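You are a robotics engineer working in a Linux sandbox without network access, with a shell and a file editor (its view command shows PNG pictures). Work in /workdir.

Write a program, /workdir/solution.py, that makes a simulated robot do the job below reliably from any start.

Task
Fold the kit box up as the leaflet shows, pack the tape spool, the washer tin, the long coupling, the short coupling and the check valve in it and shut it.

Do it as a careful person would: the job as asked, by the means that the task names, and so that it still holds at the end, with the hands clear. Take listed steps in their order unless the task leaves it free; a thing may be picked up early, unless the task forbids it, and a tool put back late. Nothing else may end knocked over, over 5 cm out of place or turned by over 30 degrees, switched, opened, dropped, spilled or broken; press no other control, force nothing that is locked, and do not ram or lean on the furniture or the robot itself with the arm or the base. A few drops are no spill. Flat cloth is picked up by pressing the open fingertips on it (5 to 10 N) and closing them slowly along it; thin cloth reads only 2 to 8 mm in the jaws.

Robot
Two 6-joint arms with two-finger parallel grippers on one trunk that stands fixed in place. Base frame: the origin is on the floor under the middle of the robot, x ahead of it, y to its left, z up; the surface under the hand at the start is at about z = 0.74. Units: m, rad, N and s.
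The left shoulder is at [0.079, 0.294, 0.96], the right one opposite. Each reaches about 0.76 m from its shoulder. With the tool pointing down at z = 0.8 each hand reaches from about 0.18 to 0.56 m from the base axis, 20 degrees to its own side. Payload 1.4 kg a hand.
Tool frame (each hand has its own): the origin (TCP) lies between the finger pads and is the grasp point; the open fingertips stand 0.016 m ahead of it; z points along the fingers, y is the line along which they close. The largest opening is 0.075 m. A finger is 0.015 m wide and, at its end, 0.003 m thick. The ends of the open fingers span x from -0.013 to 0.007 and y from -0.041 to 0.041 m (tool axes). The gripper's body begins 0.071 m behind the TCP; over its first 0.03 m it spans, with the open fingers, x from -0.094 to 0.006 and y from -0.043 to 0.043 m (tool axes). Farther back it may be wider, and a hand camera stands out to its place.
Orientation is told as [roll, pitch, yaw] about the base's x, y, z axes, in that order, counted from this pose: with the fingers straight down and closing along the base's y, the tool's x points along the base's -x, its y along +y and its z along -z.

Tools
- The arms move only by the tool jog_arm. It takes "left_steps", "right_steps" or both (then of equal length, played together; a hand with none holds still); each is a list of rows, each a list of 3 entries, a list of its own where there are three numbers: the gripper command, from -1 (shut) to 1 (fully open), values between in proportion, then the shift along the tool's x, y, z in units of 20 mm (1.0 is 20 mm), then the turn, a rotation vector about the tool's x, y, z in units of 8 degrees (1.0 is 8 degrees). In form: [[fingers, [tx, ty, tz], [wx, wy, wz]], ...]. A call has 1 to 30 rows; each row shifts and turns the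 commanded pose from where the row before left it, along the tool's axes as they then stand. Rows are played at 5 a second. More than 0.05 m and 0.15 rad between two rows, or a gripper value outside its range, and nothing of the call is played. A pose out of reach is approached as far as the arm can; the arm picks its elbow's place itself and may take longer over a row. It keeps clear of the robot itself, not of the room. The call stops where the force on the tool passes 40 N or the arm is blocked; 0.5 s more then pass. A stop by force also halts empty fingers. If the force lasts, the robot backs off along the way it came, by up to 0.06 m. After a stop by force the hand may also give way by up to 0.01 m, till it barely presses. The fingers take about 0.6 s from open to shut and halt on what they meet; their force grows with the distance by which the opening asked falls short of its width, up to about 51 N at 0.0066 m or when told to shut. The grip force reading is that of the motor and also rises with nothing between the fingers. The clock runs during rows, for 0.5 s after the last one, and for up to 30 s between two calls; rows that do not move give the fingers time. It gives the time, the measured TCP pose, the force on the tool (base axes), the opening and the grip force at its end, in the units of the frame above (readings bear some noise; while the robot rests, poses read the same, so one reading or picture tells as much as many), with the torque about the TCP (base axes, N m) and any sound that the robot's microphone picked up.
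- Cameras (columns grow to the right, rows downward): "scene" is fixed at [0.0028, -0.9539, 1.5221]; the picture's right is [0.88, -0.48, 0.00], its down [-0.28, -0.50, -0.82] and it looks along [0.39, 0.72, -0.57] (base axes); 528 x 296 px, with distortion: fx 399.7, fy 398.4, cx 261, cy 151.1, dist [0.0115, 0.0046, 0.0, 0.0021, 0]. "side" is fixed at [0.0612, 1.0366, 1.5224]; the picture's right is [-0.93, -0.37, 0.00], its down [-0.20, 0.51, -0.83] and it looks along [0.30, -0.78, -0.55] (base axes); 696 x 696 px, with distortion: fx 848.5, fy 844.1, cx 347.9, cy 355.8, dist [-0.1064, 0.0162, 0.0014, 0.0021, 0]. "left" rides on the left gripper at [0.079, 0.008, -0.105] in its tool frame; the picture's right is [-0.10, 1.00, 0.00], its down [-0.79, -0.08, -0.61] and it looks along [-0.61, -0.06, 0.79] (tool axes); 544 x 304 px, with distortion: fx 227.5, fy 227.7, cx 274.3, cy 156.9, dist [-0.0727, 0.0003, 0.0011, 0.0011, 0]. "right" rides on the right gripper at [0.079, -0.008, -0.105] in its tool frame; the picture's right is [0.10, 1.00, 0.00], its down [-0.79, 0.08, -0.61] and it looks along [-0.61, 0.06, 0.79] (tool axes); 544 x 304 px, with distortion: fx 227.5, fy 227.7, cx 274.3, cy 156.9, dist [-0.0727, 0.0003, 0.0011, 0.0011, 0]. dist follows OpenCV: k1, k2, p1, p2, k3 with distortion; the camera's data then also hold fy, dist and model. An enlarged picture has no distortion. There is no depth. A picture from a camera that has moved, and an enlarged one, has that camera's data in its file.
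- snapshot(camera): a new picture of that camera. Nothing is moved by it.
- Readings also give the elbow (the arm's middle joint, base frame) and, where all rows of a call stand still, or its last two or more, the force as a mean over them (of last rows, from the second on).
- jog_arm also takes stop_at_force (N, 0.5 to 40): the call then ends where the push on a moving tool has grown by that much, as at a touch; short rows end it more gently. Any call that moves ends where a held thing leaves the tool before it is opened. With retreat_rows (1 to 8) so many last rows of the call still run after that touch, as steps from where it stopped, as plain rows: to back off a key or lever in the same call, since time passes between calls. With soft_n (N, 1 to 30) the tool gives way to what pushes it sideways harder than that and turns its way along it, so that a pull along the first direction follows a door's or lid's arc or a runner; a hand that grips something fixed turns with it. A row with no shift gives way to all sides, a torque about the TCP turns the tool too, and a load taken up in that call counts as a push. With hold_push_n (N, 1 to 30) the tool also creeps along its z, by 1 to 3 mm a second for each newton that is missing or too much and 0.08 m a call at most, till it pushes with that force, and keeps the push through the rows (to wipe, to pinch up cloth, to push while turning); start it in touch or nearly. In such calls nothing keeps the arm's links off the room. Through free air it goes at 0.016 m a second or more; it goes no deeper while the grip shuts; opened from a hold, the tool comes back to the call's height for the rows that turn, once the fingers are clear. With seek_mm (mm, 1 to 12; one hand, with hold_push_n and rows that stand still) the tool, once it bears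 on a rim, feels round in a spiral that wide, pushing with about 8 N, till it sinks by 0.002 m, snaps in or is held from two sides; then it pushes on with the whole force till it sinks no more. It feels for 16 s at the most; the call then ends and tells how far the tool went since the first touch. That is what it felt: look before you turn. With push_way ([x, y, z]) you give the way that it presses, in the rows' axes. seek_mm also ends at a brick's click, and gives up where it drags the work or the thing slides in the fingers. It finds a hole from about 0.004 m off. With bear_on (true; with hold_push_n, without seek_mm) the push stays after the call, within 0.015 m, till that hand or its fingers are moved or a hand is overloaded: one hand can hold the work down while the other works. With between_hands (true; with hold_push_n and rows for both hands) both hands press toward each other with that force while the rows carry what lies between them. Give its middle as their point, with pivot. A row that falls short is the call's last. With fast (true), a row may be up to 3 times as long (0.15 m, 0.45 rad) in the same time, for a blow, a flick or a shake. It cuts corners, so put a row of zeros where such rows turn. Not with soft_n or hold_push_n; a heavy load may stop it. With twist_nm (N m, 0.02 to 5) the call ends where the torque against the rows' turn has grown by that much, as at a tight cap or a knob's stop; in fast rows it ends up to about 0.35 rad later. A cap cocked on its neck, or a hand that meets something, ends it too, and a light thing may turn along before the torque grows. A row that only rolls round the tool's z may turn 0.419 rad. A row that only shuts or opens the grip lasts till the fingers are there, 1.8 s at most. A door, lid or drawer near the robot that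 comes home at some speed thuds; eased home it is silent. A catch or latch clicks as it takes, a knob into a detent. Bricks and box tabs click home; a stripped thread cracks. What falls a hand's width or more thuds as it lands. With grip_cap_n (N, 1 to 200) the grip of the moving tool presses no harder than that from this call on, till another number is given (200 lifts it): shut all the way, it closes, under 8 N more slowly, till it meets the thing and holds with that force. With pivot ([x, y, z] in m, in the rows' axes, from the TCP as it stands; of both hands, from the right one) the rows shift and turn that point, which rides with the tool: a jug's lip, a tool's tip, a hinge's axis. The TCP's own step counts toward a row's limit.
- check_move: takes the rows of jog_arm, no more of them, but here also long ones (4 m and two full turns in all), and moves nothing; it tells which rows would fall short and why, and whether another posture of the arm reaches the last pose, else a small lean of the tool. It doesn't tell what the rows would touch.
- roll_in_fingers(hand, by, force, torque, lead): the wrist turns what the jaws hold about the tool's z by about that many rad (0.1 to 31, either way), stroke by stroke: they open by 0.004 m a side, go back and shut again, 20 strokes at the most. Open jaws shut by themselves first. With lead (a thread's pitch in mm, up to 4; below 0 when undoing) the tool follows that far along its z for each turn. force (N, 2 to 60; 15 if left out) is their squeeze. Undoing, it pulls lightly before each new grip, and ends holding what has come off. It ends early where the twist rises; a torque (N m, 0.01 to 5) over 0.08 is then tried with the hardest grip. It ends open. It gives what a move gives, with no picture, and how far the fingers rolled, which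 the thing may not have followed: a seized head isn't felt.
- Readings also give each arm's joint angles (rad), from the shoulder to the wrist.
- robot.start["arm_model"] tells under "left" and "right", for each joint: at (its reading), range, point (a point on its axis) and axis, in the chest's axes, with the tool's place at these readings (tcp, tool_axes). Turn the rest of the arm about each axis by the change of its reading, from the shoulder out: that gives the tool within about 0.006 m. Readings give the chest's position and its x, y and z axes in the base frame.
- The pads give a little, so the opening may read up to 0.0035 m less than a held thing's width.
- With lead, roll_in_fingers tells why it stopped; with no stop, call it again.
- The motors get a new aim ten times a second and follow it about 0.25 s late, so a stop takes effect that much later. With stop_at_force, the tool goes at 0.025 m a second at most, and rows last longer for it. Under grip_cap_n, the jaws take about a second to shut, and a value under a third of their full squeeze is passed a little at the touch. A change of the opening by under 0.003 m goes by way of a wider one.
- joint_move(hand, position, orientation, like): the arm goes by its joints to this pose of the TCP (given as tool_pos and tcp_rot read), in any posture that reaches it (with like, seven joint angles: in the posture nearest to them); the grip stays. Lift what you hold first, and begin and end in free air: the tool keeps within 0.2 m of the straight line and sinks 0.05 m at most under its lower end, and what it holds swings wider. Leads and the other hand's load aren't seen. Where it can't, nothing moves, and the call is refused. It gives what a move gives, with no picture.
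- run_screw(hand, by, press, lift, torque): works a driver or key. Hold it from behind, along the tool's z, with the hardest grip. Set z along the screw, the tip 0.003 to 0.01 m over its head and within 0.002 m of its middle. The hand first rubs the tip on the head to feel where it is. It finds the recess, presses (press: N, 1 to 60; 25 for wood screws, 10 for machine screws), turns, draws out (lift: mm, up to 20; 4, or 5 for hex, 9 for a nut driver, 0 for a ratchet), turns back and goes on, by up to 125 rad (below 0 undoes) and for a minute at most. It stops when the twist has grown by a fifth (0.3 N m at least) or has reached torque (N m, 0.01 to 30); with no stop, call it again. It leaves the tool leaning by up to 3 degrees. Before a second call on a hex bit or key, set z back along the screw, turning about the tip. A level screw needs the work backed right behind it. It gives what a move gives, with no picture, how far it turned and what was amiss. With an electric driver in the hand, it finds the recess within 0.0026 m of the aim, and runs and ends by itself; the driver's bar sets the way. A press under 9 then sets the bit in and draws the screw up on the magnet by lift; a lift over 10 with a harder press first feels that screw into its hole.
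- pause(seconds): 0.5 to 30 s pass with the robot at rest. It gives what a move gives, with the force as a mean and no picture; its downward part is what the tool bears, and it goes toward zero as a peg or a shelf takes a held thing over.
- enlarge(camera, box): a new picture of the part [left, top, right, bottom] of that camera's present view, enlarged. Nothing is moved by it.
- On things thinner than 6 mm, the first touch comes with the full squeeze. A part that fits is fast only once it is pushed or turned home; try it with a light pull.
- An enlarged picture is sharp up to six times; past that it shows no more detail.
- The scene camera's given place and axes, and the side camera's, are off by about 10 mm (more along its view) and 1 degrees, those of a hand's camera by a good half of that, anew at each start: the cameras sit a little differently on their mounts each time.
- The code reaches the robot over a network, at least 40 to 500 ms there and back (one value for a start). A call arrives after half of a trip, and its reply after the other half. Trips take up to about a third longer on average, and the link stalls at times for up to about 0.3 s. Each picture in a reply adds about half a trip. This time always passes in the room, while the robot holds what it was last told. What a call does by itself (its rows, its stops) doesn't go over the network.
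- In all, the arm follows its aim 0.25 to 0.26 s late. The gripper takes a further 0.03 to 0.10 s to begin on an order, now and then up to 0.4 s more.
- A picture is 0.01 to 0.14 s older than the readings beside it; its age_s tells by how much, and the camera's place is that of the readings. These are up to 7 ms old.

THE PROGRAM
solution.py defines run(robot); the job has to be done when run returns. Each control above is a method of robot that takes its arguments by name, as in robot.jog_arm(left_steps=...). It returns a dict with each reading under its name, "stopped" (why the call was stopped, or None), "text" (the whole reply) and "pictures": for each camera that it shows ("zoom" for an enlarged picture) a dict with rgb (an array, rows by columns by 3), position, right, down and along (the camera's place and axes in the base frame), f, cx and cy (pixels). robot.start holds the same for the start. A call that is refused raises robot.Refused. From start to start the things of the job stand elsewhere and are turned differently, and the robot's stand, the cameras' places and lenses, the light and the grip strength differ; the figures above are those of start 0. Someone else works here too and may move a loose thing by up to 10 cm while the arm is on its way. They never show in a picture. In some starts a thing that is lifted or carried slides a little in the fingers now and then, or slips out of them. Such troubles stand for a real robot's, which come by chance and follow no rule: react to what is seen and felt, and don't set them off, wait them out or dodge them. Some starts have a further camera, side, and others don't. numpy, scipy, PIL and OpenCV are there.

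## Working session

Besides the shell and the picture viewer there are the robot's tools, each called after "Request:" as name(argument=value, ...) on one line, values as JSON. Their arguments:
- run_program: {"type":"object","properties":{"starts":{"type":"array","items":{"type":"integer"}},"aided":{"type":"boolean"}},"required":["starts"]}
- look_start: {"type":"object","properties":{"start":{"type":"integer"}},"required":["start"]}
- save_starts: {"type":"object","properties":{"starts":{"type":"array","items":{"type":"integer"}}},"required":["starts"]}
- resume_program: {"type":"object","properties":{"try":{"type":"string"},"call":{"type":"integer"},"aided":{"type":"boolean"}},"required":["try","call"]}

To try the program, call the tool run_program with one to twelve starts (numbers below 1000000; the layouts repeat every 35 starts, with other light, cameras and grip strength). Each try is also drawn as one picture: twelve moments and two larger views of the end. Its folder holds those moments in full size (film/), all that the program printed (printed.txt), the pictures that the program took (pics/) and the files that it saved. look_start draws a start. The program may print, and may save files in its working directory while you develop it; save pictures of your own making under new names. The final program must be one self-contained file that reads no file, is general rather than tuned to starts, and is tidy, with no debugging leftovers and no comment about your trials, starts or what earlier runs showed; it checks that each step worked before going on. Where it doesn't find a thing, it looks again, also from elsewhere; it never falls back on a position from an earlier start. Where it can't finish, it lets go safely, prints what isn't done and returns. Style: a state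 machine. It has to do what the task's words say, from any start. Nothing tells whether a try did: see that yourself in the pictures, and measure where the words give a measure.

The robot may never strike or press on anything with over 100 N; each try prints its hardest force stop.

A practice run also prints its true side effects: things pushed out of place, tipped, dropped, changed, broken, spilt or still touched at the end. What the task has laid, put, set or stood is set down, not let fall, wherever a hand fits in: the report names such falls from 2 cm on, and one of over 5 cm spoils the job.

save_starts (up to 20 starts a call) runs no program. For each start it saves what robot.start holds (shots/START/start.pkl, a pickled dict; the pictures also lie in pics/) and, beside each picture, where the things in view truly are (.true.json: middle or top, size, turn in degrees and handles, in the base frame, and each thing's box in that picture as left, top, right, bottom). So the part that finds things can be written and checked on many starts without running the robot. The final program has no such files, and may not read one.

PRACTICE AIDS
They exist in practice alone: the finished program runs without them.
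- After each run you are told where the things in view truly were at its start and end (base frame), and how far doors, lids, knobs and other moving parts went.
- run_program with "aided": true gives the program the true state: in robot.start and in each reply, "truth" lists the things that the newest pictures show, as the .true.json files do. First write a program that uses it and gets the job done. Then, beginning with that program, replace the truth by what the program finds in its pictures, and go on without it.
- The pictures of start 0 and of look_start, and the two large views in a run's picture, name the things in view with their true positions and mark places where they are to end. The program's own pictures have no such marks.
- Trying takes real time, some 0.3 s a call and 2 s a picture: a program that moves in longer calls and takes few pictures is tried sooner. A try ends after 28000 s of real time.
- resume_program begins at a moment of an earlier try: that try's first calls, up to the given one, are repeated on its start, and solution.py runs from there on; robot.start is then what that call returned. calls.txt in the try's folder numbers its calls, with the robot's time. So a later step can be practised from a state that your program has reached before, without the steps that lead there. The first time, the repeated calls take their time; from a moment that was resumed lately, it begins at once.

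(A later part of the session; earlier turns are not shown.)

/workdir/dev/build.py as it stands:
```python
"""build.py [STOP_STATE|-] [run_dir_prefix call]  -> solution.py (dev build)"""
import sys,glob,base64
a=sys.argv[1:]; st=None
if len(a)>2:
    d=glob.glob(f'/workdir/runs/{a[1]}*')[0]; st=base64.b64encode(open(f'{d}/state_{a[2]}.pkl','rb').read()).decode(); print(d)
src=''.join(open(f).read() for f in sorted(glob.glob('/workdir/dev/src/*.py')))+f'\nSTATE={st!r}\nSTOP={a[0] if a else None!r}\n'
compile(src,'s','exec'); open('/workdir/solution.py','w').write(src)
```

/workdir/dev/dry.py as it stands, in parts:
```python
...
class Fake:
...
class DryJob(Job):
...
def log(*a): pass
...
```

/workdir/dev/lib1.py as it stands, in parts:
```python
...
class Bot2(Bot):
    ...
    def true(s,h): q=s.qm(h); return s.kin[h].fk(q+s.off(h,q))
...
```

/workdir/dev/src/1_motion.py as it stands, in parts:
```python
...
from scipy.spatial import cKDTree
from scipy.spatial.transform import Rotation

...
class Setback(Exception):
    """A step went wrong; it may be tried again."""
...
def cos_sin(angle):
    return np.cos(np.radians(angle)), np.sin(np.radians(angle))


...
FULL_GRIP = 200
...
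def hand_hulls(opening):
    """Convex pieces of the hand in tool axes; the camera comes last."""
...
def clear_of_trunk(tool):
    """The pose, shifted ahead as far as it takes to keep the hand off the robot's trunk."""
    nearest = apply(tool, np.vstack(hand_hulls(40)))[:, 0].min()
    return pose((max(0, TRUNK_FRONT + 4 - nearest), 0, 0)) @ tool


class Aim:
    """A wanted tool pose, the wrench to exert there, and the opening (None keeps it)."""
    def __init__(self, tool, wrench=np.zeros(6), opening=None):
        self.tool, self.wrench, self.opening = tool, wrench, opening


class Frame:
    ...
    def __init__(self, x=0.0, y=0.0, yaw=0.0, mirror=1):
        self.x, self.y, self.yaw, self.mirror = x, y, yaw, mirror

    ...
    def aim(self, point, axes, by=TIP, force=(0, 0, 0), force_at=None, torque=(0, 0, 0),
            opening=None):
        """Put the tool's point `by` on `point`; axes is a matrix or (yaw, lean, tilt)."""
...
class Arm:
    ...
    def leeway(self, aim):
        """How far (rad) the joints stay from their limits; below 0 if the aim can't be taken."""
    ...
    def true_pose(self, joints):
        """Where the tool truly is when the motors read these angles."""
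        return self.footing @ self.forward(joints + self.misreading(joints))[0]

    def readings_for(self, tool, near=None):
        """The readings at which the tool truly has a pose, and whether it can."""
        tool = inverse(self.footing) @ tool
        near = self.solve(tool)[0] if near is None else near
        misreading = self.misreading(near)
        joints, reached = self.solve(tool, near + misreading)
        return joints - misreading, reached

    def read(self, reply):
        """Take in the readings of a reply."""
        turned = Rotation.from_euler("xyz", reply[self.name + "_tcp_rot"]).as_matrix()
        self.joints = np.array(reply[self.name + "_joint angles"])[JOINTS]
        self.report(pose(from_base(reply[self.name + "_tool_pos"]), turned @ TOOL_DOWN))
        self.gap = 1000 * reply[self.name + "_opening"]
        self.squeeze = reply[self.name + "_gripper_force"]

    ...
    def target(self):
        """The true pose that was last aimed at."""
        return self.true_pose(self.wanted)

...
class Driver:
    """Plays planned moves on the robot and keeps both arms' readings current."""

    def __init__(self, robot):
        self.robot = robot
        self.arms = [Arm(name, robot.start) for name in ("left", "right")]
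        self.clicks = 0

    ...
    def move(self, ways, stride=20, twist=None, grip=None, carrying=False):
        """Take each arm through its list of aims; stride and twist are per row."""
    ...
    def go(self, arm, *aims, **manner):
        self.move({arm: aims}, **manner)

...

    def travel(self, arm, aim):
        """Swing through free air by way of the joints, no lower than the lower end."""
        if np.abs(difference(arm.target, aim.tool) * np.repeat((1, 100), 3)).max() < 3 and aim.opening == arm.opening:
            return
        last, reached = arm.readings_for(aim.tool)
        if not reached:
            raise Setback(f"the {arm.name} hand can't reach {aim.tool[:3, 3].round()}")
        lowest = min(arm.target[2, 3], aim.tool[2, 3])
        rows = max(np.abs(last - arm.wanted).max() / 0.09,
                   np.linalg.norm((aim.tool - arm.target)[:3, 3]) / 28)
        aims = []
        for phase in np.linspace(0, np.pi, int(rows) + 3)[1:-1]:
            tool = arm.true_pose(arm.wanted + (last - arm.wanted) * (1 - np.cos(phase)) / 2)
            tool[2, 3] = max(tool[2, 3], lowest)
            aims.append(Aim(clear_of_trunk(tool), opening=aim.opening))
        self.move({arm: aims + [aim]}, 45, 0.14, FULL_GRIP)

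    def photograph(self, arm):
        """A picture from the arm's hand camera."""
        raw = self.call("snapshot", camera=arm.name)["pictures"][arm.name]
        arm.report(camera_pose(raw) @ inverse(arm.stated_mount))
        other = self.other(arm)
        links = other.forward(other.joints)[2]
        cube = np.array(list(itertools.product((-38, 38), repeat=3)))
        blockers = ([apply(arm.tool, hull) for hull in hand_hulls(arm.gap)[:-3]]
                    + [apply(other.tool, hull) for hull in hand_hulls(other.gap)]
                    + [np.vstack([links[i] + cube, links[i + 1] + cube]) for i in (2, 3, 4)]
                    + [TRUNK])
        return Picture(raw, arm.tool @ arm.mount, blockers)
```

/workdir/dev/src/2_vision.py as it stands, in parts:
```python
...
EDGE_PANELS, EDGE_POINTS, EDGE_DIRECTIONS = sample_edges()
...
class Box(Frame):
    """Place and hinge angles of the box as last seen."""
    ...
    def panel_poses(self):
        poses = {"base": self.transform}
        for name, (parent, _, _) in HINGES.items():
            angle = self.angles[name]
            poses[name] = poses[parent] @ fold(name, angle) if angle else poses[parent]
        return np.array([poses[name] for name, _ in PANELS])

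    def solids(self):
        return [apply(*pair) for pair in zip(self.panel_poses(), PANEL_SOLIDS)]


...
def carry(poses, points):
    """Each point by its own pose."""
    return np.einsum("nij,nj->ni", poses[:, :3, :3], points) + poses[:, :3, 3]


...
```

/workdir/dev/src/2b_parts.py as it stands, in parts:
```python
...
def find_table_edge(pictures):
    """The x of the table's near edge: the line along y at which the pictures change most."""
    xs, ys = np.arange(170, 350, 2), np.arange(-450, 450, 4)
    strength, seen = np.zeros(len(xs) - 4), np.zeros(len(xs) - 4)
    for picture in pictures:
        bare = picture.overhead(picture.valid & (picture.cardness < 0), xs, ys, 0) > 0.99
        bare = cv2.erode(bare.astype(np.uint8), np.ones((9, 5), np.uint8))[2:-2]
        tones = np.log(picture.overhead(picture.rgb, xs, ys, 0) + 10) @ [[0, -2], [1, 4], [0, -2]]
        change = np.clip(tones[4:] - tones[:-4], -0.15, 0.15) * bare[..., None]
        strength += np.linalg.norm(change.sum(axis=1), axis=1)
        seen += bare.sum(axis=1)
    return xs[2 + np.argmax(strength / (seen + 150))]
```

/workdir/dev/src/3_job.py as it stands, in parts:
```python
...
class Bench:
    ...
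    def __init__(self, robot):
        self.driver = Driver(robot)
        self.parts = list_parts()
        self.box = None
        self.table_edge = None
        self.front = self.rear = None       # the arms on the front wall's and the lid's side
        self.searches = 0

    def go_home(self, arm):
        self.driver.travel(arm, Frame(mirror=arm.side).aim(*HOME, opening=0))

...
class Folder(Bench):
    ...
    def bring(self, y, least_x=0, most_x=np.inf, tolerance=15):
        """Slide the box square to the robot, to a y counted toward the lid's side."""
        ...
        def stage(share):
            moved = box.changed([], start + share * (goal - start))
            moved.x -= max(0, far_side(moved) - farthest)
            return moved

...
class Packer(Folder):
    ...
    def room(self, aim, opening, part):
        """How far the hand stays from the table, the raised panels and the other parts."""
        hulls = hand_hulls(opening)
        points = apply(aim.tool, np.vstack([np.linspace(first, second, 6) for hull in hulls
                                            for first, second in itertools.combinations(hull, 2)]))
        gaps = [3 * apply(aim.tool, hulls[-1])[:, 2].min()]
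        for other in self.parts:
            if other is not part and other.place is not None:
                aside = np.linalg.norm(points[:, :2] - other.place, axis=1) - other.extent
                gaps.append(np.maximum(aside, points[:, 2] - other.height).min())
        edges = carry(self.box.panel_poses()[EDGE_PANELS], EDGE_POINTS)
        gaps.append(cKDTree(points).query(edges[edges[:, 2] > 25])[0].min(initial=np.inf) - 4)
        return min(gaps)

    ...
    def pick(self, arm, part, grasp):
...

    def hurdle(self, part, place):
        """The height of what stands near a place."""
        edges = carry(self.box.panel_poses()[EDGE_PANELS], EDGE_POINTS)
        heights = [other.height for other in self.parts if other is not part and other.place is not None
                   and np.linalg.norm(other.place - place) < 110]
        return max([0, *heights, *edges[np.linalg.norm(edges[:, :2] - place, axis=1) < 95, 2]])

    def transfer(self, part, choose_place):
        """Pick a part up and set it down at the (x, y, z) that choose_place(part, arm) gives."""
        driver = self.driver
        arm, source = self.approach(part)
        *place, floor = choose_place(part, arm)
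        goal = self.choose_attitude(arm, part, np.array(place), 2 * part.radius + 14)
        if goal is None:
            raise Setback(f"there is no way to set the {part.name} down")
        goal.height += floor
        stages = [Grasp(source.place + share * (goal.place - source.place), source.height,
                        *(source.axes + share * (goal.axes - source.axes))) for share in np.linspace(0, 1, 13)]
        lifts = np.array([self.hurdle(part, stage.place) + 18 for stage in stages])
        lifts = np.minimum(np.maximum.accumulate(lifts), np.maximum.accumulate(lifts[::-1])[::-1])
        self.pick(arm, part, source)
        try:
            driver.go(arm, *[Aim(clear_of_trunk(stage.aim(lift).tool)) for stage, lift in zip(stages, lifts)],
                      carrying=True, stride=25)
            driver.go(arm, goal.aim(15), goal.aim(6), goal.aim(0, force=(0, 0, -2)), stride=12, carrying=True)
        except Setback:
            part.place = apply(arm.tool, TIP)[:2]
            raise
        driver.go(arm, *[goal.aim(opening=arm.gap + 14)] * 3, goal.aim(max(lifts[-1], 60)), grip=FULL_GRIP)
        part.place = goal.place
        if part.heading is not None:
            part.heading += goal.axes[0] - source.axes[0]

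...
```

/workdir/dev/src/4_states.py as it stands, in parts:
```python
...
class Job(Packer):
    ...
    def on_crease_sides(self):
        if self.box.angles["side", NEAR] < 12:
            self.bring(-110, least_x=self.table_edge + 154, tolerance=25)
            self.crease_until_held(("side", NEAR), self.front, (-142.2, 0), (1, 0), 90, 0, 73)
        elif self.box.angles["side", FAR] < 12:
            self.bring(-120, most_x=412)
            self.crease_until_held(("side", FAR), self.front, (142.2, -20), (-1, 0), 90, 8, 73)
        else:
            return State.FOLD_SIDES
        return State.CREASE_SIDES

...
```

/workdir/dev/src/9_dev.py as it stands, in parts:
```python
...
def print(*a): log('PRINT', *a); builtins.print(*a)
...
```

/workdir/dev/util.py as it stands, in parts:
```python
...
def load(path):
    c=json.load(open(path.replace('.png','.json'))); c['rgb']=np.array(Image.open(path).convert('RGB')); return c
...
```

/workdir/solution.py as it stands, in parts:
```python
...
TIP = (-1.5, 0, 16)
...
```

```bash
cd /workdir; python - <<'EOF'
p='/workdir/dev/src/1_motion.py'; s=open(p).read()
s=s.replace('''    def __init__(self, robot):
        self.robot = robot
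        self.arms =''','''    def __init__(self, robot, obstacles):
        self.robot = robot
        self.obstacles = obstacles          # gives points on all that stands on the table
        self.arms =''')
old=s[s.index("    def travel(self, arm, aim):"):s.index("    def photograph(self, arm):")]
new='''    def lifts(self, tools, opening):
        """How far to raise each pose of a path so that it clears all obstacles in one arch."""
        points, corners, lifts = self.obstacles(), np.vstack(hand_hulls(opening)), []
        for hand in (apply(tool, corners) for tool in tools):
            beside = cdist(hand[:, :2], points[:, :2]) < 48
            lifts.append((points[:, 2] + 22 - hand[:, 2:])[beside].max(initial=0))
        return np.minimum(np.maximum.accumulate(lifts), np.maximum.accumulate(lifts[::-1])[::-1])

    def travel(self, arm, aim):
        """Swing through free air by way of the joints, no lower than the lower end."""
        last, reached = arm.readings_for(aim.tool)
        if not reached:
            raise Setback(f"the {arm.name} hand can't reach {aim.tool[:3, 3].round()}")
        swing = last - arm.wanted
        if np.abs(swing).max() < 0.01 and aim.opening == arm.opening:
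            return
        rows = max(np.abs(swing).max() / 0.09, np.linalg.norm((aim.tool - arm.target)[:3, 3]) / 28)
        tools = np.array([clear_of_trunk(arm.true_pose(arm.wanted + swing * (1 - np.cos(phase)) / 2))
                          for phase in np.linspace(0, np.pi, int(rows) + 3)[1:-1]])
        tools[:, 2, 3] = tools[:, 2, 3].clip(min(arm.target[2, 3], aim.tool[2, 3]))
        tools[:, 2, 3] += self.lifts(tools, arm.opening if aim.opening is None else aim.opening)
        self.move({arm: [Aim(tool, opening=aim.opening) for tool in tools] + [aim]}, 45, 0.14, FULL_GRIP)

'''
s=s.replace(old,new).replace("from scipy.spatial.transform","from scipy.spatial.distance import cdist\nfrom scipy.spatial.transform")
open(p,'w').write(s)
p='/workdir/dev/src/2_vision.py'; s=open(p).read()
s=s.replace('''    def solids(self):
''','''    def edges(self):
        return carry(self.panel_poses()[EDGE_PANELS], EDGE_POINTS)

    def solids(self):
''')
open(p,'w').write(s)
p='/workdir/dev/src/3_job.py'; s=open(p).read()
s=s.replace("Driver(robot)","Driver(robot, self.obstacles)")
s=s.replace('''    def go_home(self, arm):''','''    def obstacles(self):
        tops = [(*(part.place + part.extent * np.array(cos_sin(angle))), part.height)
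                for part in self.parts if part.place is not None for angle in range(0, 360, 90)]
        return np.vstack([np.zeros((1, 3)), *tops, *([self.box.edges()] if self.box else [])])

    def go_home(self, arm):''')
s=s.replace("edges = carry(self.box.panel_poses()[EDGE_PANELS], EDGE_POINTS)","edges = self.box.edges()")
old=s[s.index("    def hurdle(self"):s.index("    def transfer(self")]
s=s.replace(old,'')
old=s[s.index("        lifts = np.array([self.hurdle"):s.index("        try:\n            driver.go(arm, *[Aim(clear")]
s=s.replace(old,'''        self.pick(arm, part, source)
        part.place = None
        lifts = driver.lifts([stage.aim().tool for stage in stages], arm.gap).clip(18)
''')
open(p,'w').write(s)
EOF
(python dev/dry.py 13:190 7:290 17:248 > /tmp/d1.txt 2>&1 & python dev/dry.py 10:290 2:290 9:190 0:310 > /tmp/d2.txt 2>&1; wait); cat /tmp/d1.txt /tmp/d2.txt | grep -v "^The box\|views [78]" | cut -c1-200
```

```text
===== 13:190
   CLEAR go_home>travel part 18 long coupling
  sim s 1048 {'SURVEY': 94, 'CLEAR': 70, 'CREASE_SI': 83, 'FOLD_SIDE': 105, 'FOLD_EARS': 170, 'CREASE_FR': 28, 'ROLL_FRON': 68, 'CREASE_LI': 92, 'FOLD_LID': 79, 'CREASE_BA': 29, 'PACK': 143, 'SHUT': 8
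===== 7:290
   CREASE_SIDES <genexpr>>crease limit 12 ('left', array([ 0.5,  1.1,  1.1,  1.5,  1.2, -1.1]))
  sim s 1089  real 28
===== 17:248
  sim s 1103  real 26
===== 10:290
pulled washer tin
   CREASE_SIDES <genexpr>>crease limit 12 ('right', array([ 0.5,  1.1,  1.1,  1.5,  1.2, -1.1]))
  sim s 1110 {'SURVEY': 96, 'CLEAR': 50, 'CREASE_SI': 109, 'FOLD_SIDE': 105, 'FOLD_EARS': 170, 'CREASE_FR': 28, 'ROLL_FRON': 68, 'CREASE_LI': 131, 'FOLD_LID': 79, 'CREASE_BA': 29, 'PACK': 157, 'SHUT':
===== 2:290
   CREASE_SIDES drag>travel far -650 
   CREASE_SIDES bring>drag far -650 
   CREASE_SIDES <genexpr>>crease limit 12 ('right', array([ 0.5,  1.1,  1.1,  1.5,  1.2, -1.1]))
  sim s 1129  real 35
===== 9:190
  sim s 1020  real 24
===== 0:310
SETBACK CREASE_SIDES the right hand can't reach [ 367. -111.   24.] ['on_crease_sides:1690', 'crease_until_held:1683', '<genexpr>:1683', 'crease:1291']
  sim s 245  real 10
```

```bash
cd /workdir; python - <<'EOF'
import sys; sys.argv=['x']
exec(open('/workdir/dev/dry.py').read())
r=Fake(); r.start=pickle.load(open('/workdir/shots/13/start.pkl','rb')); J=DryJob(r); arm=J.driver.arms[1]
for bx in (450,470):
  for lean in (0,10,20):
    for tilt in (31,38):
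      print(bx,lean,tilt,[round(arm.leeway(Box(bx,by,0,1).aim((-95,0,3),(90,lean,-tilt),(TIP[0],-22,16))),2) for by in (-40,-80,-110,-140,-170,-200)])
EOF
python - <<'EOF'
import glob,json,numpy as np
for s in range(20):
    tr={}
    for f in glob.glob(f'/workdir/shots/{s}/pics/*.true.json'):
        j=json.load(open(f))
        for t in (j if isinstance(j,list) else j['things']): tr[t['name']]=t
    print(s,*[(n[:5],np.round(np.array(tr[n]['centre'][:2])*1000).astype(int).tolist(),round(tr[n].get('yaw',0))) for n in ('kit box','leaflet') if n in tr], [k for k in tr if not k.startswith('kit') and k not in ('leaflet','tape spool','washer tin','long coupling','short coupling','check valve')])
print(tr['leaflet'])
EOF
```

```text
450 0 31 [0.06, 0.16, 0.22, 0.26, 0.29, 0.31]
450 0 38 [-1, -1, 0.02, 0.07, 0.11, 0.14]
450 10 31 [0.26, 0.31, 0.33, 0.35, 0.36, 0.37]
450 10 38 [0.03, 0.1, 0.14, 0.16, 0.18, 0.19]
450 20 31 [0.43, 0.45, 0.45, 0.44, 0.43, 0.41]
450 20 38 [0.22, 0.24, 0.25, 0.25, 0.24, 0.23]
470 0 31 [-1, 0.07, 0.13, 0.18, 0.22, 0.25]
470 0 38 [-1, -1, -1, -1, 0.02, 0.06]
470 10 31 [0.16, 0.23, 0.26, 0.28, 0.29, 0.3]
470 10 38 [-1, -0.0, 0.04, 0.07, 0.1, 0.11]
470 20 31 [0.35, 0.37, 0.37, 0.37, 0.36, 0.34]
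470 20 38 [0.11, 0.15, 0.16, 0.17, 0.16, 0.15]
0 ('kit b', [442, -6], 0) []
1 ('kit b', [396, -75], -28) []
2 ('kit b', [494, 20], -34) []
3 ('kit b', [441, -128], -35) []
4 ('kit b', [431, -2], 2) []
5 ('kit b', [422, -29], -6) []
6 ('kit b', [482, -125], -27) []
7 ('kit b', [480, -18], -177) []
8 ('kit b', [436, -120], 29) []
9 ('kit b', [373, -12], -19) []
10 ('kit b', [486, -128], 6) []
11 ('kit b', [432, -79], 6) []
12 ('kit b', [459, 33], 13) []
13 ('kit b', [398, -116], 0) []
14 ('kit b', [499, 12], 171) []
15 ('kit b', [453, 35], 158) []
16 ('kit b', [406, 36], -28) []
17 ('kit b', [337, -185], 128) []
18 ('kit b', [471, -105], -6) []
19 ('kit b', [480, -35], -23) []Traceback (most recent call last):
  File "<stdin>", line 8, in <module>
KeyError: 'leaflet'
```

```bash
cd /workdir; python - <<'EOF'
p='/workdir/dev/src/4_states.py'; s=open(p).read()
s=s.replace("self.bring(-110, least_x=self.table_edge + 154, tolerance=25)","self.bring(-125, least_x=self.table_edge + 154, tolerance=22)")
s=s.replace("(1, 0), 90, 0, 73)","(1, 0), 90, 8, 73)")
open(p,'w').write(s)
p='/workdir/dev/src/2b_parts.py'; s=open(p).read()
s=s.replace("    return xs[2 + np.argmax(strength / (seen + 150))]","    log('  edge', xs[2 + np.argmax(strength / (seen + 150))], (1000 * strength / (seen + 150))[::2].round().astype(int).tolist())\n    return xs[2 + np.argmax(strength / (seen + 150))]")
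open(p,'w').write(s)
EOF
python dev/dry.py 0:310 | cut -c1-200; python dev/build.py -
```

```text
===== 0:310
views 8
views 8
The box is folded, packed and shut.
   CREASE_SIDES <genexpr>>crease limit 33 ('right', array([ 0.4,  1.1,  1.1,  1.5,  1.2, -1.2]))
   FOLD_SIDES push_over>travel far -596 
   FOLD_SIDES on_fold_sides>push_over far -596 
   CREASE_LID <genexpr>>crease limit 20 ('left', array([ 0.4,  1.1,  1.1,  1.5,  1.3, -1.3]))
  sim s 1137 {'SURVEY': 95, 'CLEAR': 95, 'CREASE_SI': 112, 'FOLD_SIDE': 106, 'FOLD_EARS': 170, 'CREASE_FR': 28, 'ROLL_FRON': 68, 'CREASE_LI': 131, 'FOLD_LID': 79, 'CREASE_BA': 29, 'PACK': 136, 'SHUT':
```

Request:
run_program(starts=[13,7,17,10], aided=true)

```text
start 13: the program ran to its end; ended at 1819 s after 641 calls; force stops 0; side effects: none; picture: runs/062_start13/film.png
truly, at the start (base frame, m): kit box middle [0.398, -0.116, 0.741], turned 0.0 degrees; tape spool middle [0.275, 0.282, 0.748], turned 92.0 degrees; kit box inside top [0.398, -0.114, 0.743], turned 0.0 degrees; washer tin middle [0.341, 0.249, 0.75], turned -176.0 degrees; long coupling middle [0.299, -0.309, 0.761], turned 121.0 degrees; short coupling middle [0.243, -0.447, 0.754], turned 141.0 degrees; check valve middle [0.304, -0.366, 0.752], turned -172.0 degrees; kit box left front ear middle [0.28, -0.217, 0.741], turned to 0.0 degrees (shut 90.0, open 0.0); kit box inner wall middle [0.397, -0.275, 0.741], turned to 0.0 degrees (shut 90.0, open 0.0); kit box wall top middle [0.397, -0.247, 0.741], turned to 0.0 degrees (shut 90.0, open 0.0); kit box front wall middle [0.397, -0.218, 0.741], turned to 0.0 degrees (shut 90.0, open 0.0); kit box left side middle [0.281, -0.115, 0.741], turned to -0.0 degrees (shut 90.0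, open 0.0); kit box right front ear middle [0.515, -0.219, 0.741], turned to -0.0 degrees (shut 90.0, open 0.0); kit box lid flap middle [0.4, 0.176, 0.741], turned to 0.0 degrees (shut 90.0, open 0.0); kit box right side middle [0.515, -0.116, 0.742], turned to -0.0 degrees (shut 90.0, open 0.0); kit box left back ear middle [0.282, -0.013, 0.741], turned to 0.0 degrees (shut 90.0, open 0.0)
truly, at the end (base frame, m): kit box middle [0.381, -0.033, 0.741], turned 0.0 degrees; tape spool middle [0.335, -0.052, 0.751], turned -157.0 degrees; kit box inside top [0.381, -0.031, 0.743], turned 0.0 degrees; washer tin middle [0.421, -0.057, 0.753], turned 134.0 degrees; long coupling middle [0.369, -0.003, 0.764], turned 145.0 degrees; short coupling middle [0.419, 0.001, 0.757], turned -69.0 degrees; check valve middle [0.327, 0.004, 0.755], turned -49.0 degrees; kit box lid flap middle [0.38, 0.168, 0.893], turned to 53.1 degrees (shut 90.0, open 0.0); kit box lid middle [0.38, 0.134, 0.814], turned to 39.4 degrees (shut 90.0, open 0.0); kit box left lid wing middle [0.294, 0.119, 0.828], turned to 92.2 degrees (shut 90.0, open 0.0); kit box wall top middle [0.381, -0.106, 0.793], turned to 81.1 degrees (shut 90.0, open 0.0); kit box right lid wing middle [0.468, 0.12, 0.828], turned to 89.0 degrees (shut 90.0, open 0.0); kit box left front ear middle [0.319, -0.106, 0.767], turned to 89.6 degrees (shut 90.0, open 0.0); kit box front wall middle [0.381, -0.109, 0.767], turned to 89.5 degrees (shut 90.0, open 0.0); kit box inner wall middle [0.381, -0.102, 0.768], turned to 98.0 degrees (shut 90.0, open 0.0); kit box right front ear middle [0.444, -0.106, 0.768], turned to 89.6 degrees (shut 90.0, open 0.0)
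truly, parts that move: kit box left front ear turns from 90 (shut) to 0 (open) degrees: 0 at the start, -78.9 to 150.2 on the way, 89.6 at the end; kit box inner wall turns from 90 (shut) to 0 (open) degrees: 0 at the start, 0 to 111.7 on the way, 98 at the end; kit box wall top turns from 90 (shut) to 0 (open) degrees: 0 at the start, 0 to 97.6 on the way, 81.1 at the end; kit box front wall turns from 90 (shut) to 0 (open) degrees: 0 at the start, -0.1 to 90.7 on the way, 89.5 at the end; kit box left side turns from 90 (shut) to 0 (open) degrees: -0 at the start, -0 to 161.2 on the way, 89.3 at the end; kit box right front ear turns from 90 (shut) to 0 (open) degrees: -0 at the start, -75.9 to 148.9 on the way, 89.6 at the end; kit box lid flap turns from 90 (shut) to 0 (open) degrees: 0 at the start, -3.3 to 92.5 on the way, 53.1 at the end; kit box right side turns from 90 (shut) to 0 (open) degrees: -0 at the start, -0 to 160.4 on the way, 88.9 at the end
While shutting the lid: the lid has sprung open.
While shutting the lid: the lid has sprung open.
While shutting the lid: the lid has sprung open.
While shutting the lid: the lid has sprung open.
Not done: shutting the lid.

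start 7: the program ran to its end; ended at 982 s after 367 calls; force stops 0; side effects: none; picture: runs/062_start7/film.png
truly, at the start (base frame, m): kit box middle [0.48, -0.018, 0.741], turned -177.0 degrees; tape spool middle [0.6, 0.238, 0.748], turned 68.0 degrees; kit box inside top [0.481, -0.019, 0.743], turned -177.0 degrees; washer tin middle [0.388, 0.226, 0.75], turned 156.0 degrees; long coupling middle [0.457, -0.527, 0.761], turned 88.0 degrees; short coupling middle [0.377, -0.417, 0.754], turned -55.0 degrees; check valve middle [0.566, -0.394, 0.752], turned -9.0 degrees; kit box right lid wing middle [0.386, -0.226, 0.741], turned to 0.0 degrees (shut 90.0, open 0.0); kit box right back ear middle [0.37, -0.126, 0.741], turned to 0.0 degrees (shut 90.0, open 0.0); kit box lid middle [0.492, -0.217, 0.741], turned to 0.0 degrees (shut 90.0, open 0.0); kit box back wall middle [0.487, -0.12, 0.741], turned to -0.0 degrees (shut 90.0, open 0.0); kit box right side middle [0.363, -0.025, 0.741], turned to 0.0 degrees (shut 90.0, open 0.0); kit box lid flap middle [0.498, -0.309, 0.741], turned to 0.0 degrees (shut 90.0, open 0.0); kit box left lid wing middle [0.599, -0.213, 0.741], turned to 0.0 degrees (shut 90.0, open 0.0); kit box right front ear middle [0.358, 0.078, 0.741], turned to -0.0 degrees (shut 90.0, open 0.0); kit box left back ear middle [0.603, -0.112, 0.741], turned to 0.0 degrees (shut 90.0, open 0.0)
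truly, at the end (base frame, m): kit box middle [0.384, 0.02, 0.742], turned -178.0 degrees; tape spool middle [0.507, 0.388, 0.748], turned 83.0 degrees; kit box inside top [0.384, 0.019, 0.744], turned -178.0 degrees; washer tin middle [0.387, 0.385, 0.75], turned -176.0 degrees; long coupling middle [0.457, -0.527, 0.761], turned 88.0 degrees; short coupling middle [0.377, -0.417, 0.754], turned -55.0 degrees; check valve middle [0.566, -0.394, 0.752], turned -9.0 degrees; kit box lid flap middle [0.392, -0.271, 0.742], turned to 0.3 degrees (shut 90.0, open 0.0); kit box inner wall middle [0.379, 0.18, 0.742], turned to -0.0 degrees (shut 90.0, open 0.0); kit box right lid wing middle [0.283, -0.185, 0.742], turned to 0.3 degrees (shut 90.0, open 0.0); kit box lid middle [0.389, -0.179, 0.742], turned to -0.1 degrees (shut 90.0, open 0.0); kit box wall top middle [0.38, 0.152, 0.742], turned to 0.5 degrees (shut 90.0, open 0.0); kit box right front ear middle [0.318, 0.096, 0.769], turned to 81.9 degrees (shut 90.0, open 0.0); kit box front wall middle [0.381, 0.123, 0.741], turned to 0.4 degrees (shut 90.0, open 0.0); kit box left lid wing middle [0.496, -0.179, 0.742], turned to 0.2 degrees (shut 90.0, open 0.0); kit box left front ear middle [0.45, 0.101, 0.772], turned to 78.9 degrees (shut 90.0, open 0.0)
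truly, parts that move: kit box right lid wing turns from 90 (shut) to 0 (open) degrees: 0 at the start, 0 to 0.4 on the way, 0.3 at the end; kit box right back ear turns from 90 (shut) to 0 (open) degrees: 0 at the start, -78.8 to 0.2 on the way, -41.1 at the end; kit box lid turns from 90 (shut) to 0 (open) degrees: 0 at the start, -0.3 to 0.1 on the way, -0.1 at the end; kit box back wall turns from 90 (shut) to 0 (open) degrees: -0 at the start, -1.1 to 0.4 on the way, -0.7 at the end; kit box right side turns from 90 (shut) to 0 (open) degrees: 0 at the start, 0 to 161.3 on the way, 86.8 at the end; kit box lid flap turns from 90 (shut) to 0 (open) degrees: 0 at the start, 0 to 0.4 on the way, 0.3 at the end; kit box left lid wing turns from 90 (shut) to 0 (open) degrees: 0 at the start, 0 to 0.3 on the way, 0.2 at the end; kit box right front ear turns from 90 (shut) to 0 (open) degrees: -0 at the start, -78.9 to 150 on the way, 81.9 at the end
While clearing room to fold: the washer tin can't be made out.
While creasing the side walls: a move fell short.
While folding the ears in: the ear isn't in the fingers.
While folding the ears in: the ear isn't in the fingers.
While folding the ears in: the ear isn't in the fingers.
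While folding the ears in: the ear isn't in the fingers.
While folding the ears in: the ear isn't in the fingers.
While folding the ears in: the ear isn't in the fingers.
Not done: folding the ears in; creasing the front wall; rolling the front wall over; creasing the lid's wings and flap; standing the lid's wings and flap up; creasing the back wall; packing the parts; shutting the lid.

start 17: the program ran to its end; ended at 1117 s after 430 calls; force stops 0; side effects: none; picture: runs/062_start17/film.png
truly, at the start (base frame, m): kit box middle [0.337, -0.185, 0.741], turned 128.0 degrees; tape spool middle [0.359, 0.258, 0.748], turned -23.0 degrees; kit box inside top [0.335, -0.186, 0.743], turned 128.0 degrees; washer tin middle [0.507, 0.221, 0.75], turned -70.0 degrees; long coupling middle [0.418, -0.51, 0.761], turned 155.0 degrees; short coupling middle [0.568, -0.358, 0.754], turned -92.0 degrees; check valve middle [0.257, -0.538, 0.752], turned -165.0 degrees; kit box lid middle [0.181, -0.309, 0.741], turned to -0.0 degrees (shut 90.0, open 0.0); kit box back wall middle [0.257, -0.248, 0.741], turned to -0.0 degrees (shut 90.0, open 0.0); kit box left lid wing middle [0.244, -0.394, 0.741], turned to 0.0 degrees (shut 90.0, open 0.0); kit box left back ear middle [0.33, -0.34, 0.741], turned to 0.0 degrees (shut 90.0, open 0.0); kit box lid flap middle [0.108, -0.366, 0.741], turned to -0.0 degrees (shut 90.0, open 0.0); kit box right lid wing middle [0.112, -0.227, 0.741], turned to 0.0 degrees (shut 90.0, open 0.0); kit box right back ear middle [0.184, -0.157, 0.741], turned to 0.0 degrees (shut 90.0, open 0.0); kit box left side middle [0.41, -0.277, 0.741], turned to -0.0 degrees (shut 90.0, open 0.0); kit box right side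 middle [0.264, -0.093, 0.741], turned to 0.0 degrees (shut 90.0, open 0.0)
truly, at the end (base frame, m): kit box middle [0.389, 0.041, 0.741], turned 180.0 degrees; tape spool middle [0.363, 0.384, 0.748], turned 2.0 degrees; kit box inside top [0.389, 0.039, 0.743], turned 180.0 degrees; washer tin middle [0.503, 0.385, 0.75], turned -50.0 degrees; long coupling middle [0.418, -0.51, 0.761], turned 155.0 degrees; short coupling middle [0.568, -0.358, 0.754], turned -92.0 degrees; check valve middle [0.257, -0.538, 0.752], turned -165.0 degrees; kit box lid flap middle [0.386, -0.251, 0.742], turned to 0.2 degrees (shut 90.0, open 0.0); kit box inner wall middle [0.389, 0.159, 0.781], turned to 56.2 degrees (shut 90.0, open 0.0); kit box wall top middle [0.39, 0.169, 0.756], turned to 48.8 degrees (shut 90.0, open 0.0); kit box right front ear middle [0.321, 0.127, 0.77], turned to 64.5 degrees (shut 90.0, open 0.0); kit box right lid wing middle [0.281, -0.161, 0.742], turned to 0.5 degrees (shut 90.0, open 0.0); kit box lid middle [0.387, -0.159, 0.742], turned to -0.1 degrees (shut 90.0, open 0.0); kit box front wall middle [0.389, 0.142, 0.747], turned to 12.7 degrees (shut 90.0, open 0.0); kit box left front ear middle [0.461, 0.118, 0.775], turned to 80.5 degrees (shut 90.0, open 0.0); kit box left lid wing middle [0.493, -0.163, 0.742], turned to 0.2 degrees (shut 90.0, open 0.0)
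truly, parts that move: kit box lid turns from 90 (shut) to 0 (open) degrees: -0 at the start, -0.4 to 0.2 on the way, -0.1 at the end; kit box back wall turns from 90 (shut) to 0 (open) degrees: -0 at the start, -1.4 to 0.6 on the way, 0.1 at the end; kit box left lid wing turns from 90 (shut) to 0 (open) degrees: 0 at the start, 0 to 0.3 on the way, 0.2 at the end; kit box left back ear turns from 90 (shut) to 0 (open) degrees: 0 at the start, -72 to 148.2 on the way, 79.2 at the end; kit box lid flap turns from 90 (shut) to 0 (open) degrees: -0 at the start, -0 to 0.3 on the way, 0.2 at the end; kit box right lid wing turns from 90 (shut) to 0 (open) degrees: 0 at the start, 0 to 0.7 on the way, 0.5 at the end; kit box right back ear turns from 90 (shut) to 0 (open) degrees: 0 at the start, -78.9 to 149.5 on the way, 81.6 at the end; kit box left side turns from 90 (shut) to 0 (open) degrees: -0 at the start, -0.1 to 159.6 on the way, 72.4 at the end
While rolling the front wall over: the front wall has sprung back.
While rolling the front wall over: the front wall has sprung back.
While rolling the front wall over: the front wall has sprung back.
While rolling the front wall over: the front wall has sprung back.
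Not done: rolling the front wall over; creasing the lid's wings and flap; standing the lid's wings and flap up; creasing the back wall; packing the parts; shutting the lid.

start 10: the program ran to its end; ended at 1071 s after 361 calls; force stops 0; side effects: none; picture: runs/062_start10/film.png
truly, at the start (base frame, m): kit box middle [0.486, -0.128, 0.741], turned 6.0 degrees; tape spool middle [0.432, 0.244, 0.748], turned 88.0 degrees; kit box inside top [0.486, -0.126, 0.743], turned 6.0 degrees; washer tin middle [0.752, 0.217, 0.75], turned -67.0 degrees; long coupling middle [0.338, -0.443, 0.761], turned 40.0 degrees; short coupling middle [0.314, -0.197, 0.754], turned -21.0 degrees; check valve middle [0.407, -0.378, 0.752], turned -154.0 degrees; kit box left front ear middle [0.38, -0.241, 0.741], turned to -0.0 degrees (shut 90.0, open 0.0); kit box inner wall middle [0.502, -0.286, 0.741], turned to -0.0 degrees (shut 90.0, open 0.0); kit box wall top middle [0.499, -0.258, 0.741], turned to -0.0 degrees (shut 90.0, open 0.0); kit box left lid wing middle [0.361, 0.064, 0.741], turned to 0.0 degrees (shut 90.0, open 0.0); kit box front wall middle [0.496, -0.229, 0.741], turned to -0.0 degrees (shut 90.0, open 0.0); kit box left back ear middle [0.36, -0.038, 0.741], turned to 0.0 degrees (shut 90.0, open 0.0); kit box left side middle [0.37, -0.139, 0.741], turned to 0.0 degrees (shut 90.0, open 0.0); kit box lid middle [0.467, 0.071, 0.741], turned to 0.0 degrees (shut 90.0, open 0.0); kit box back wall middle [0.476, -0.026, 0.741], turned to -0.0 degrees (shut 90.0, open 0.0)
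truly, at the end (base frame, m): kit box middle [0.394, -0.129, 0.742], turned 0.0 degrees; tape spool middle [0.429, 0.386, 0.748], turned 111.0 degrees; kit box inside top [0.394, -0.128, 0.743], turned 0.0 degrees; washer tin middle [0.752, 0.217, 0.75], turned -67.0 degrees; long coupling middle [0.338, -0.443, 0.761], turned 40.0 degrees; short coupling middle [0.489, -0.387, 0.754], turned -54.0 degrees; check valve middle [0.407, -0.378, 0.752], turned -154.0 degrees; kit box left front ear middle [0.289, -0.232, 0.763], turned to -0.0 degrees (shut 90.0, open 0.0); kit box inner wall middle [0.394, -0.289, 0.742], turned to -0.0 degrees (shut 90.0, open 0.0); kit box wall top middle [0.394, -0.261, 0.742], turned to -0.0 degrees (shut 90.0, open 0.0); kit box front wall middle [0.394, -0.232, 0.742], turned to 0.0 degrees (shut 90.0, open 0.0); kit box lid flap middle [0.393, 0.162, 0.742], turned to 0.2 degrees (shut 90.0, open 0.0); kit box left side middle [0.289, -0.13, 0.763], turned to 57.6 degrees (shut 90.0, open 0.0); kit box right front ear middle [0.505, -0.227, 0.764], turned to -33.6 degrees (shut 90.0, open 0.0); kit box right side middle [0.489, -0.129, 0.767], turned to 81.6 degrees (shut 90.0, open 0.0); kit box left lid wing middle [0.287, 0.073, 0.742], turned to 0.1 degrees (shut 90.0, open 0.0)
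truly, parts that move: kit box left front ear turns from 90 (shut) to 0 (open) degrees: -0 at the start, -0 to -0 on the way, -0 at the end; kit box inner wall turns from 90 (shut) to 0 (open) degrees: -0 at the start, -0 to -0 on the way, -0 at the end; kit box wall top turns from 90 (shut) to 0 (open) degrees: -0 at the start, -0 to -0 on the way, -0 at the end; kit box left lid wing turns from 90 (shut) to 0 (open) degrees: 0 at the start, 0 to 0.2 on the way, 0.1 at the end; kit box front wall turns from 90 (shut) to 0 (open) degrees: -0 at the start, -0 to 0.3 on the way, 0 at the end; kit box left back ear turns from 90 (shut) to 0 (open) degrees: 0 at the start, 0 to 0.1 on the way, -0 at the end; kit box left side turns from 90 (shut) to 0 (open) degrees: 0 at the start, 0 to 93.5 on the way, 57.6 at the end; kit box lid turns from 90 (shut) to 0 (open) degrees: 0 at the start, -0.3 to 0 on the way, -0.3 at the end
While clearing room to fold: a move fell short.
While clearing room to fold: a move fell short.
While clearing room to fold: a move fell short.
While clearing room to fold: a move fell short.
While creasing the side walls: a move fell short.
While creasing the side walls: a move fell short.
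While creasing the side walls: a move fell short.
While creasing the side walls: a move fell short.
Not done: standing the side walls up; folding the ears in; creasing the front wall; rolling the front wall over; creasing the lid's wings and flap; standing the lid's wings and flap up; creasing the back wall; packing the parts; shutting the lid.
```

```bash
cd /workdir; grep -v '^    \. ' runs/062_start13/log.txt | cut -c1-210 | head -120
```

```text
== SURVEY call 0 clock 0 real 0
misfits [('l', 1.7), ('l', 1.2), ('l', 1.0), ('l', 0.9), ('l', 0.8), ('l', 1.7), ('l', 1.5), ('l', 1.4), ('l', 0.8), ('l', 1.0), ('l', 1.5), ('l', 1.0), ('r', 1.3), ('r', 0.9), ('r', 1.1), ('r', 1.2), ('r', 1.4
  edge 190 [12, 9, 7, 60, 98, 92, 51, 37, 32, 29, 26, 22, 18, 16, 17, 21, 27, 27, 29, 29, 23, 17, 12, 9, 9, 8, 11, 12, 14, 11, 13, 12, 20, 18, 11, 11, 15, 15, 24, 21, 15, 11, 8]
  found long coupling 0.89 [ 299. -308.] None
  found tape spool 0.84 [274. 282.] None
  found short coupling 0.83 [ 242. -445.] None
  found washer tin 0.83 [341. 249.] None
  found check valve 0.62 [ 303. -365.] None
== CLEAR call 52 clock 125.1 real 142
  close-up long coupling 0.87 [ 297.6 -308.7]
  grip long coupling 33.6 22.2
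== CLEAR call 64 clock 168.8 real 176
  close-up tape spool 0.85 [273.7 282.1]
  grip tape spool 51.2 21.7
== CLEAR call 74 clock 199.4 real 205
  close-up washer tin 0.83 [341.3 248.5]
  grip washer tin 41.0 22.1
== CLEAR call 82 clock 222.2 real 223
  FIT#0 1.00 397.5 -115.1 -0.2 (398 -116 0)
== CREASE_SIDES call 86 clock 230.2 real 230
  FIT#1 1.00 392.7 -119.2 -0.5 (393 -119 0)
  FIT#2 0.90 392.8 -119.3 -0.5 (393 -119 0)
  pinch (-142.2, 0) False [(56, 15), (48, 9), (47, 12), (47, 12), (11, 0)]
  FIT#3 0.73 378.5 -119.4 -0.4 (378 -119 -1)
  pinch (-142.2, 0) True [(56, 16), (47, 14), (47, 13), (47, 14), (47, 13), (47, 13), (47, 13)]
  FIT#4 0.99 376.4 -120.0 -0.7 (376 -120 -1) Sn=15(13)
== CREASE_SIDES call 124 clock 320.0 real 310
  FIT#5 0.99 377.2 -118.3 -0.6 (376 -120 -1)
  pinch (142.2, -20) True [(56, 16), (55, 14), (55, 12), (47, 15), (47, 14), (47, 15), (47, 14)]
  FIT#6 1.00 376.9 -119.8 -0.4 (377 -119 0) Sn=14(13) Sf=14(15)
== CREASE_SIDES call 143 clock 363.8 real 354
== FOLD_SIDES call 143 clock 363.8 real 354
  FIT#7 0.98 374.8 -121.4 -1.3 (375 -122 -1) Sn=82(83) EnF=-40(-39) EnB=-39(-40) Sf=91(92) EfF=-38(-39) EfB=-39(-39)
== FOLD_SIDES call 175 clock 472.3 real 451
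  FIT#8 0.98 374.7 -121.8 -1.4 (375 -122 -1) Sn=94(95) EnF=-44(-44) EnB=-42(-44) Sf=91(92) EfF=-39(-39) EfB=-38(-39)
== FOLD_SIDES call 193 clock 531.4 real 488
== FOLD_EARS call 193 clock 531.4 real 488
  FIT#9 0.98 384.8 -11.0 -0.2 (385 -11 0) Sn=90(90) EnF=-44(-44) EnB=-42(-44) Sf=90(92) EfF=-39(-39) EfB=-38(-39)
  ear gap 27.5
  ear gap 9.0
  ear gap 21.8
  ear gap 27.799999999999997
  FIT#10 1.00 381.2 -11.0 -0.7 (382 -12 -1) Sn=87(87) EnF=78(83) EnB=78(82) Sf=84(86) EfF=78(81) EfB=78(81)
== FOLD_EARS call 241 clock 711.9 real 617
== CREASE_FRONT call 241 clock 711.9 real 617
  FIT#11 1.00 389.2 -28.9 0.2 (390 -29 0) front=19(19) Sn=89(90) EnF=78(83) EnB=78(82) Sf=83(86) EfF=78(80) EfB=78(81)
== CREASE_FRONT call 253 clock 743.1 real 639
== ROLL_FRONT call 253 clock 743.1 real 639
   TEXT 263 roll_front_wall ['stopped in row 8 (right hand): the held thing left the tool; the commanded pose is now the measured one']
  squeezed 8.6 0
  seat 10.6 0
   TEXT 269 roll_front_wall ['heard: click, click']
  seat 13.799999999999999 2
  seat 17.9 2
  FIT#12 0.96 389.8 -28.6 0.3 (390 -29 0) front=89(90) top=85(81) inner=95(98) Sn=89(90) EnF=81(90) EnB=78(82) Sf=89(90) EfF=81(90) EfB=79(81)
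== CREASE_LID call 280 clock 818.8 real 688
  FIT#13 0.90 388.6 -28.8 0.0 (390 -29 0)
  pinch (-130, 214) False [(48, 15), (48, 15), (47, 12), (0, 0)]
  FIT#14 0.92 384.2 -29.4 0.4 (385 -30 0)
  pinch (-130, 214) True [(48, 14), (47, 13), (47, 10), (41, 7), (40, 12), (40, 11), (39, 10)]
  FIT#15 0.98 383.9 -29.0 0.8 (384 -29 1) front=89(90) top=85(85) inner=95(94) Sn=89(90) Wn=19(19) EnF=83(90) EnB=78(82) Sf=89(90) EfF=82(90) EfB=79(81)
== CREASE_LID call 311 clock 892.5 real 737
  FIT#16 0.94 384.4 -29.3 0.7 (384 -29 1)
  pinch (130, 214) True [(48, 10), (41, 11), (41, 10), (40, 12), (40, 11), (39, 16), (39, 15)]
  FIT#17 0.97 384.7 -27.4 0.3 (385 -28 0) front=90(90) top=85(85) inner=95(94) Sn=89(90) Wn=19(19) EnF=84(90) EnB=78(82) Sf=89(90) Wf=15(16) EfF=83(90) EfB=79(81)
== CREASE_LID call 328 clock 933.3 real 765
  FIT#18 0.99 385.4 -26.8 0.2 (385 -28 0)
  pinch (15, 313.3) True [(50, 12), (49, 10), (48, 12), (40, 13), (40, 13), (39, 12), (39, 13)]
  FIT#19 0.97 385.0 -25.2 0.4 (386 -26 0) front=91(90) top=85(85) inner=95(94) flap=15(15) Sn=90(90) Wn=19(19) EnF=84(90) EnB=78(82) Sf=89(90) Wf=15(16) EfF=84(90) EfB=79(81)
== CREASE_LID call 347 clock 974.8 real 791
== FOLD_LID call 347 clock 974.8 real 791
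  FIT#20 0.96 380.4 -23.4 -2.3 (381 -24 -3) front=90(90) top=85(85) inner=95(94) flap=48(47) Sn=90(90) Wn=41(30) EnF=85(90) EnB=78(82) Sf=88(90) Wf=16(9) EfF=83(90) EfB=79(81)
== FOLD_LID call 373 clock 1057.0 real 844
  FIT#21 0.92 378.2 -21.7 -4.2 (379 -22 -4) front=90(90) top=85(85) inner=95(94) flap=48(47) Sn=90(90) Wn=43(29) EnF=85(90) EnB=78(82) Sf=88(90) Wf=15(8) EfF=83(90) EfB=80(81)
== FOLD_LID call 393 clock 1119.3 real 883
  FIT#22 0.97 381.2 -35.8 0.4 (382 -36 0) front=90(90) top=85(85) inner=95(94) flap=47(47) Sn=90(91) Wn=35(29) EnF=85(90) EnB=78(82) Sf=88(90) Wf=11(8) EfF=83(90) EfB=80(81)
  FIT#23 0.99 380.8 -35.5 1.1 (382 -35 1) front=89(90) top=85(85) inner=95(94) flap=46(47) Sn=91(91) Wn=92(94) EnF=85(90) EnB=78(82) Sf=88(90) Wf=94(95) EfF=84(90) EfB=80(81)
== FOLD_LID call 423 clock 1205.1 real 934
== CREASE_BACK call 423 clock 1205.1 real 934
  FIT#24 0.95 382.1 -31.2 -0.1 (382 -32 0) front=90(90) top=85(85) inner=95(94) back=13(13) flap=48(47) Sn=90(91) Wn=92(94) EnF=85(90) EnB=78(82) Sf=87(90) Wf=94(95) EfF=84(90) EfB=80(81)
== CREASE_BACK call 435 clock 1237.2 real 955
== PACK call 435 clock 1237.2 real 955
  close-up tape spool 0.88 [295.7 386.9]
  grip tape spool 51.2 21.5
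== PACK call 446 clock 1274.5 real 977
  close-up washer tin 0.88 [413.9 382.7]
  grip washer tin 41.0 23.3
== PACK call 458 clock 1309.5 real 999
  close-up check valve 0.64 [ 301.9 -364.8]
  grip check valve 19.5 23.7
== PACK call 471 clock 1348.6 real 1022
  close-up short coupling 0.84 [ 242.9 -444.6]
  grip short coupling 29.4 22.6
== PACK call 482 clock 1384.6 real 1043
  close-up long coupling 0.84 [ 374.3 -383.4]
  grip long coupling 33.6 22.4
== PACK call 491 clock 1415.3 real 1062
  FIT#25 0.94 383.6 -31.0 -0.2 (384 -31 0) front=90(90) top=85(85) inner=95(94) back=12(13) flap=46(47) Sn=90(91) Wn=92(94) EnF=84(90) EnB=78(82) Sf=87(89) Wf=93(95) EfF=84(90) EfB=80(81)
== SHUT call 495 clock 1423.3 real 1067
  tuck [ -3. -70.  79.] [ 3. 80. 40.]
  tuck [ -2. -66.  79.] [ 3. 79. 40.]
  tuck [  1. -51.  82.] [ 4. 75. 42.]
  FIT#26 0.85 383.6 -42.2 1.3 (385 -42 1) front=90(90) top=85(84) inner=95(95) back=39(77) lid=69(55) flap=90(10) Sn=89(89) Wn=92(93) EnF=84(90) EnB=78(89) Sf=87(89) Wf=93(94) EfF=84(90) EfB=80(89)
PRINT While shutting the lid: the lid has sprung open.
  FIT#27 0.91 385.7 -42.6 1.1 (385 -42 1) front=91(90) top=85(84) inner=95(95) back=49(77) lid=66(55) flap=90(10) Sn=88(89) Wn=97(93) EnF=85(90) EnB=78(89) Sf=87(89) Wf=93(94) EfF=84(90) EfB=80(89)
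== SHUT call 528 clock 1511.5 real 1134
  tuck [ -7. -66.  76.] [-3. 83. 38.]
  tuck [ -1. -55.  81.] [-3. 80. 39.]
  tuck [ -1. -47.  83.] [-3. 76. 40.]
  FIT#28 0.79 408.8 -140.2 -2.3 (410 -141 -2) front=90(90) top=85(83) inner=95(96) back=34(52) lid=77(55) flap=90(12) Sn=89(89) Wn=93(92) EnF=85(90) EnB=78(87) Sf=87(89) Wf=92(93) EfF=86(90) EfB=80(87)
PRINT While shutting the lid: the lid has sprung open.
  FIT#29 0.75 411.0 -141.5 -2.2 (410 -141 -2) front=91(90) top=85(83) inner=95(96) back=38(52) lid=76(55) flap=90(12) Sn=88(89) Wn=96(92) EnF=85(90) EnB=78(87) Sf=87(89) Wf=92(93) EfF=85(90) EfB=80(87)
== SHUT call 561 clock 1603.0 real 1198
  FIT#30 0.67 381.4 -46.6 -1.3 (380 -46 0) front=91(90) top=85(83) inner=95(96) back=36(13) lid=67(49) flap=90(62) Sn=88(91) Wn=105(92) EnF=84(90) EnB=78(82) Sf=89(89) Wf=92(93) EfF=85(90) EfB=80(87)
  FIT#31 0.51 379.1 -33.6 -0.2 (380 -46 0) front=77(90) top=85(83) inner=95(96) back=25(13) lid=73(49) flap=78(62) Sn=90(91) Wn=102(92) EnF=85(90) EnB=78(82) Sf=87(89) Wf=92(93) EfF=85(90) EfB=80(87)
  tuck [ -5. -66.  78.] [ 7. 79. 41.]
  tuck [ -2. -56.  82.] [ 7. 71. 44.]
  FIT#32 0.89 378.5 -34.5 -0.2 (381 -35 0) front=81(90) top=85(82) inner=95(97) back=30(18) lid=20(39) flap=90(53) Sn=91(90) Wn=98(92) EnF=85(90) EnB=78(82) Sf=85(89) Wf=93(91) EfF=83(90) EfB=80(81)
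PRINT While shutting the lid: the lid has sprung open.
  FIT#33 0.88 380.7 -35.1 -0.0 (381 -35 0) front=86(90) top=85(82) inner=95(97) back=29(18) lid=21(39) flap=90(53) Sn=90(90) Wn=96(92) EnF=85(90) EnB=78(82) Sf=85(89) Wf=94(91) EfF=83(90) EfB=80(81)
```

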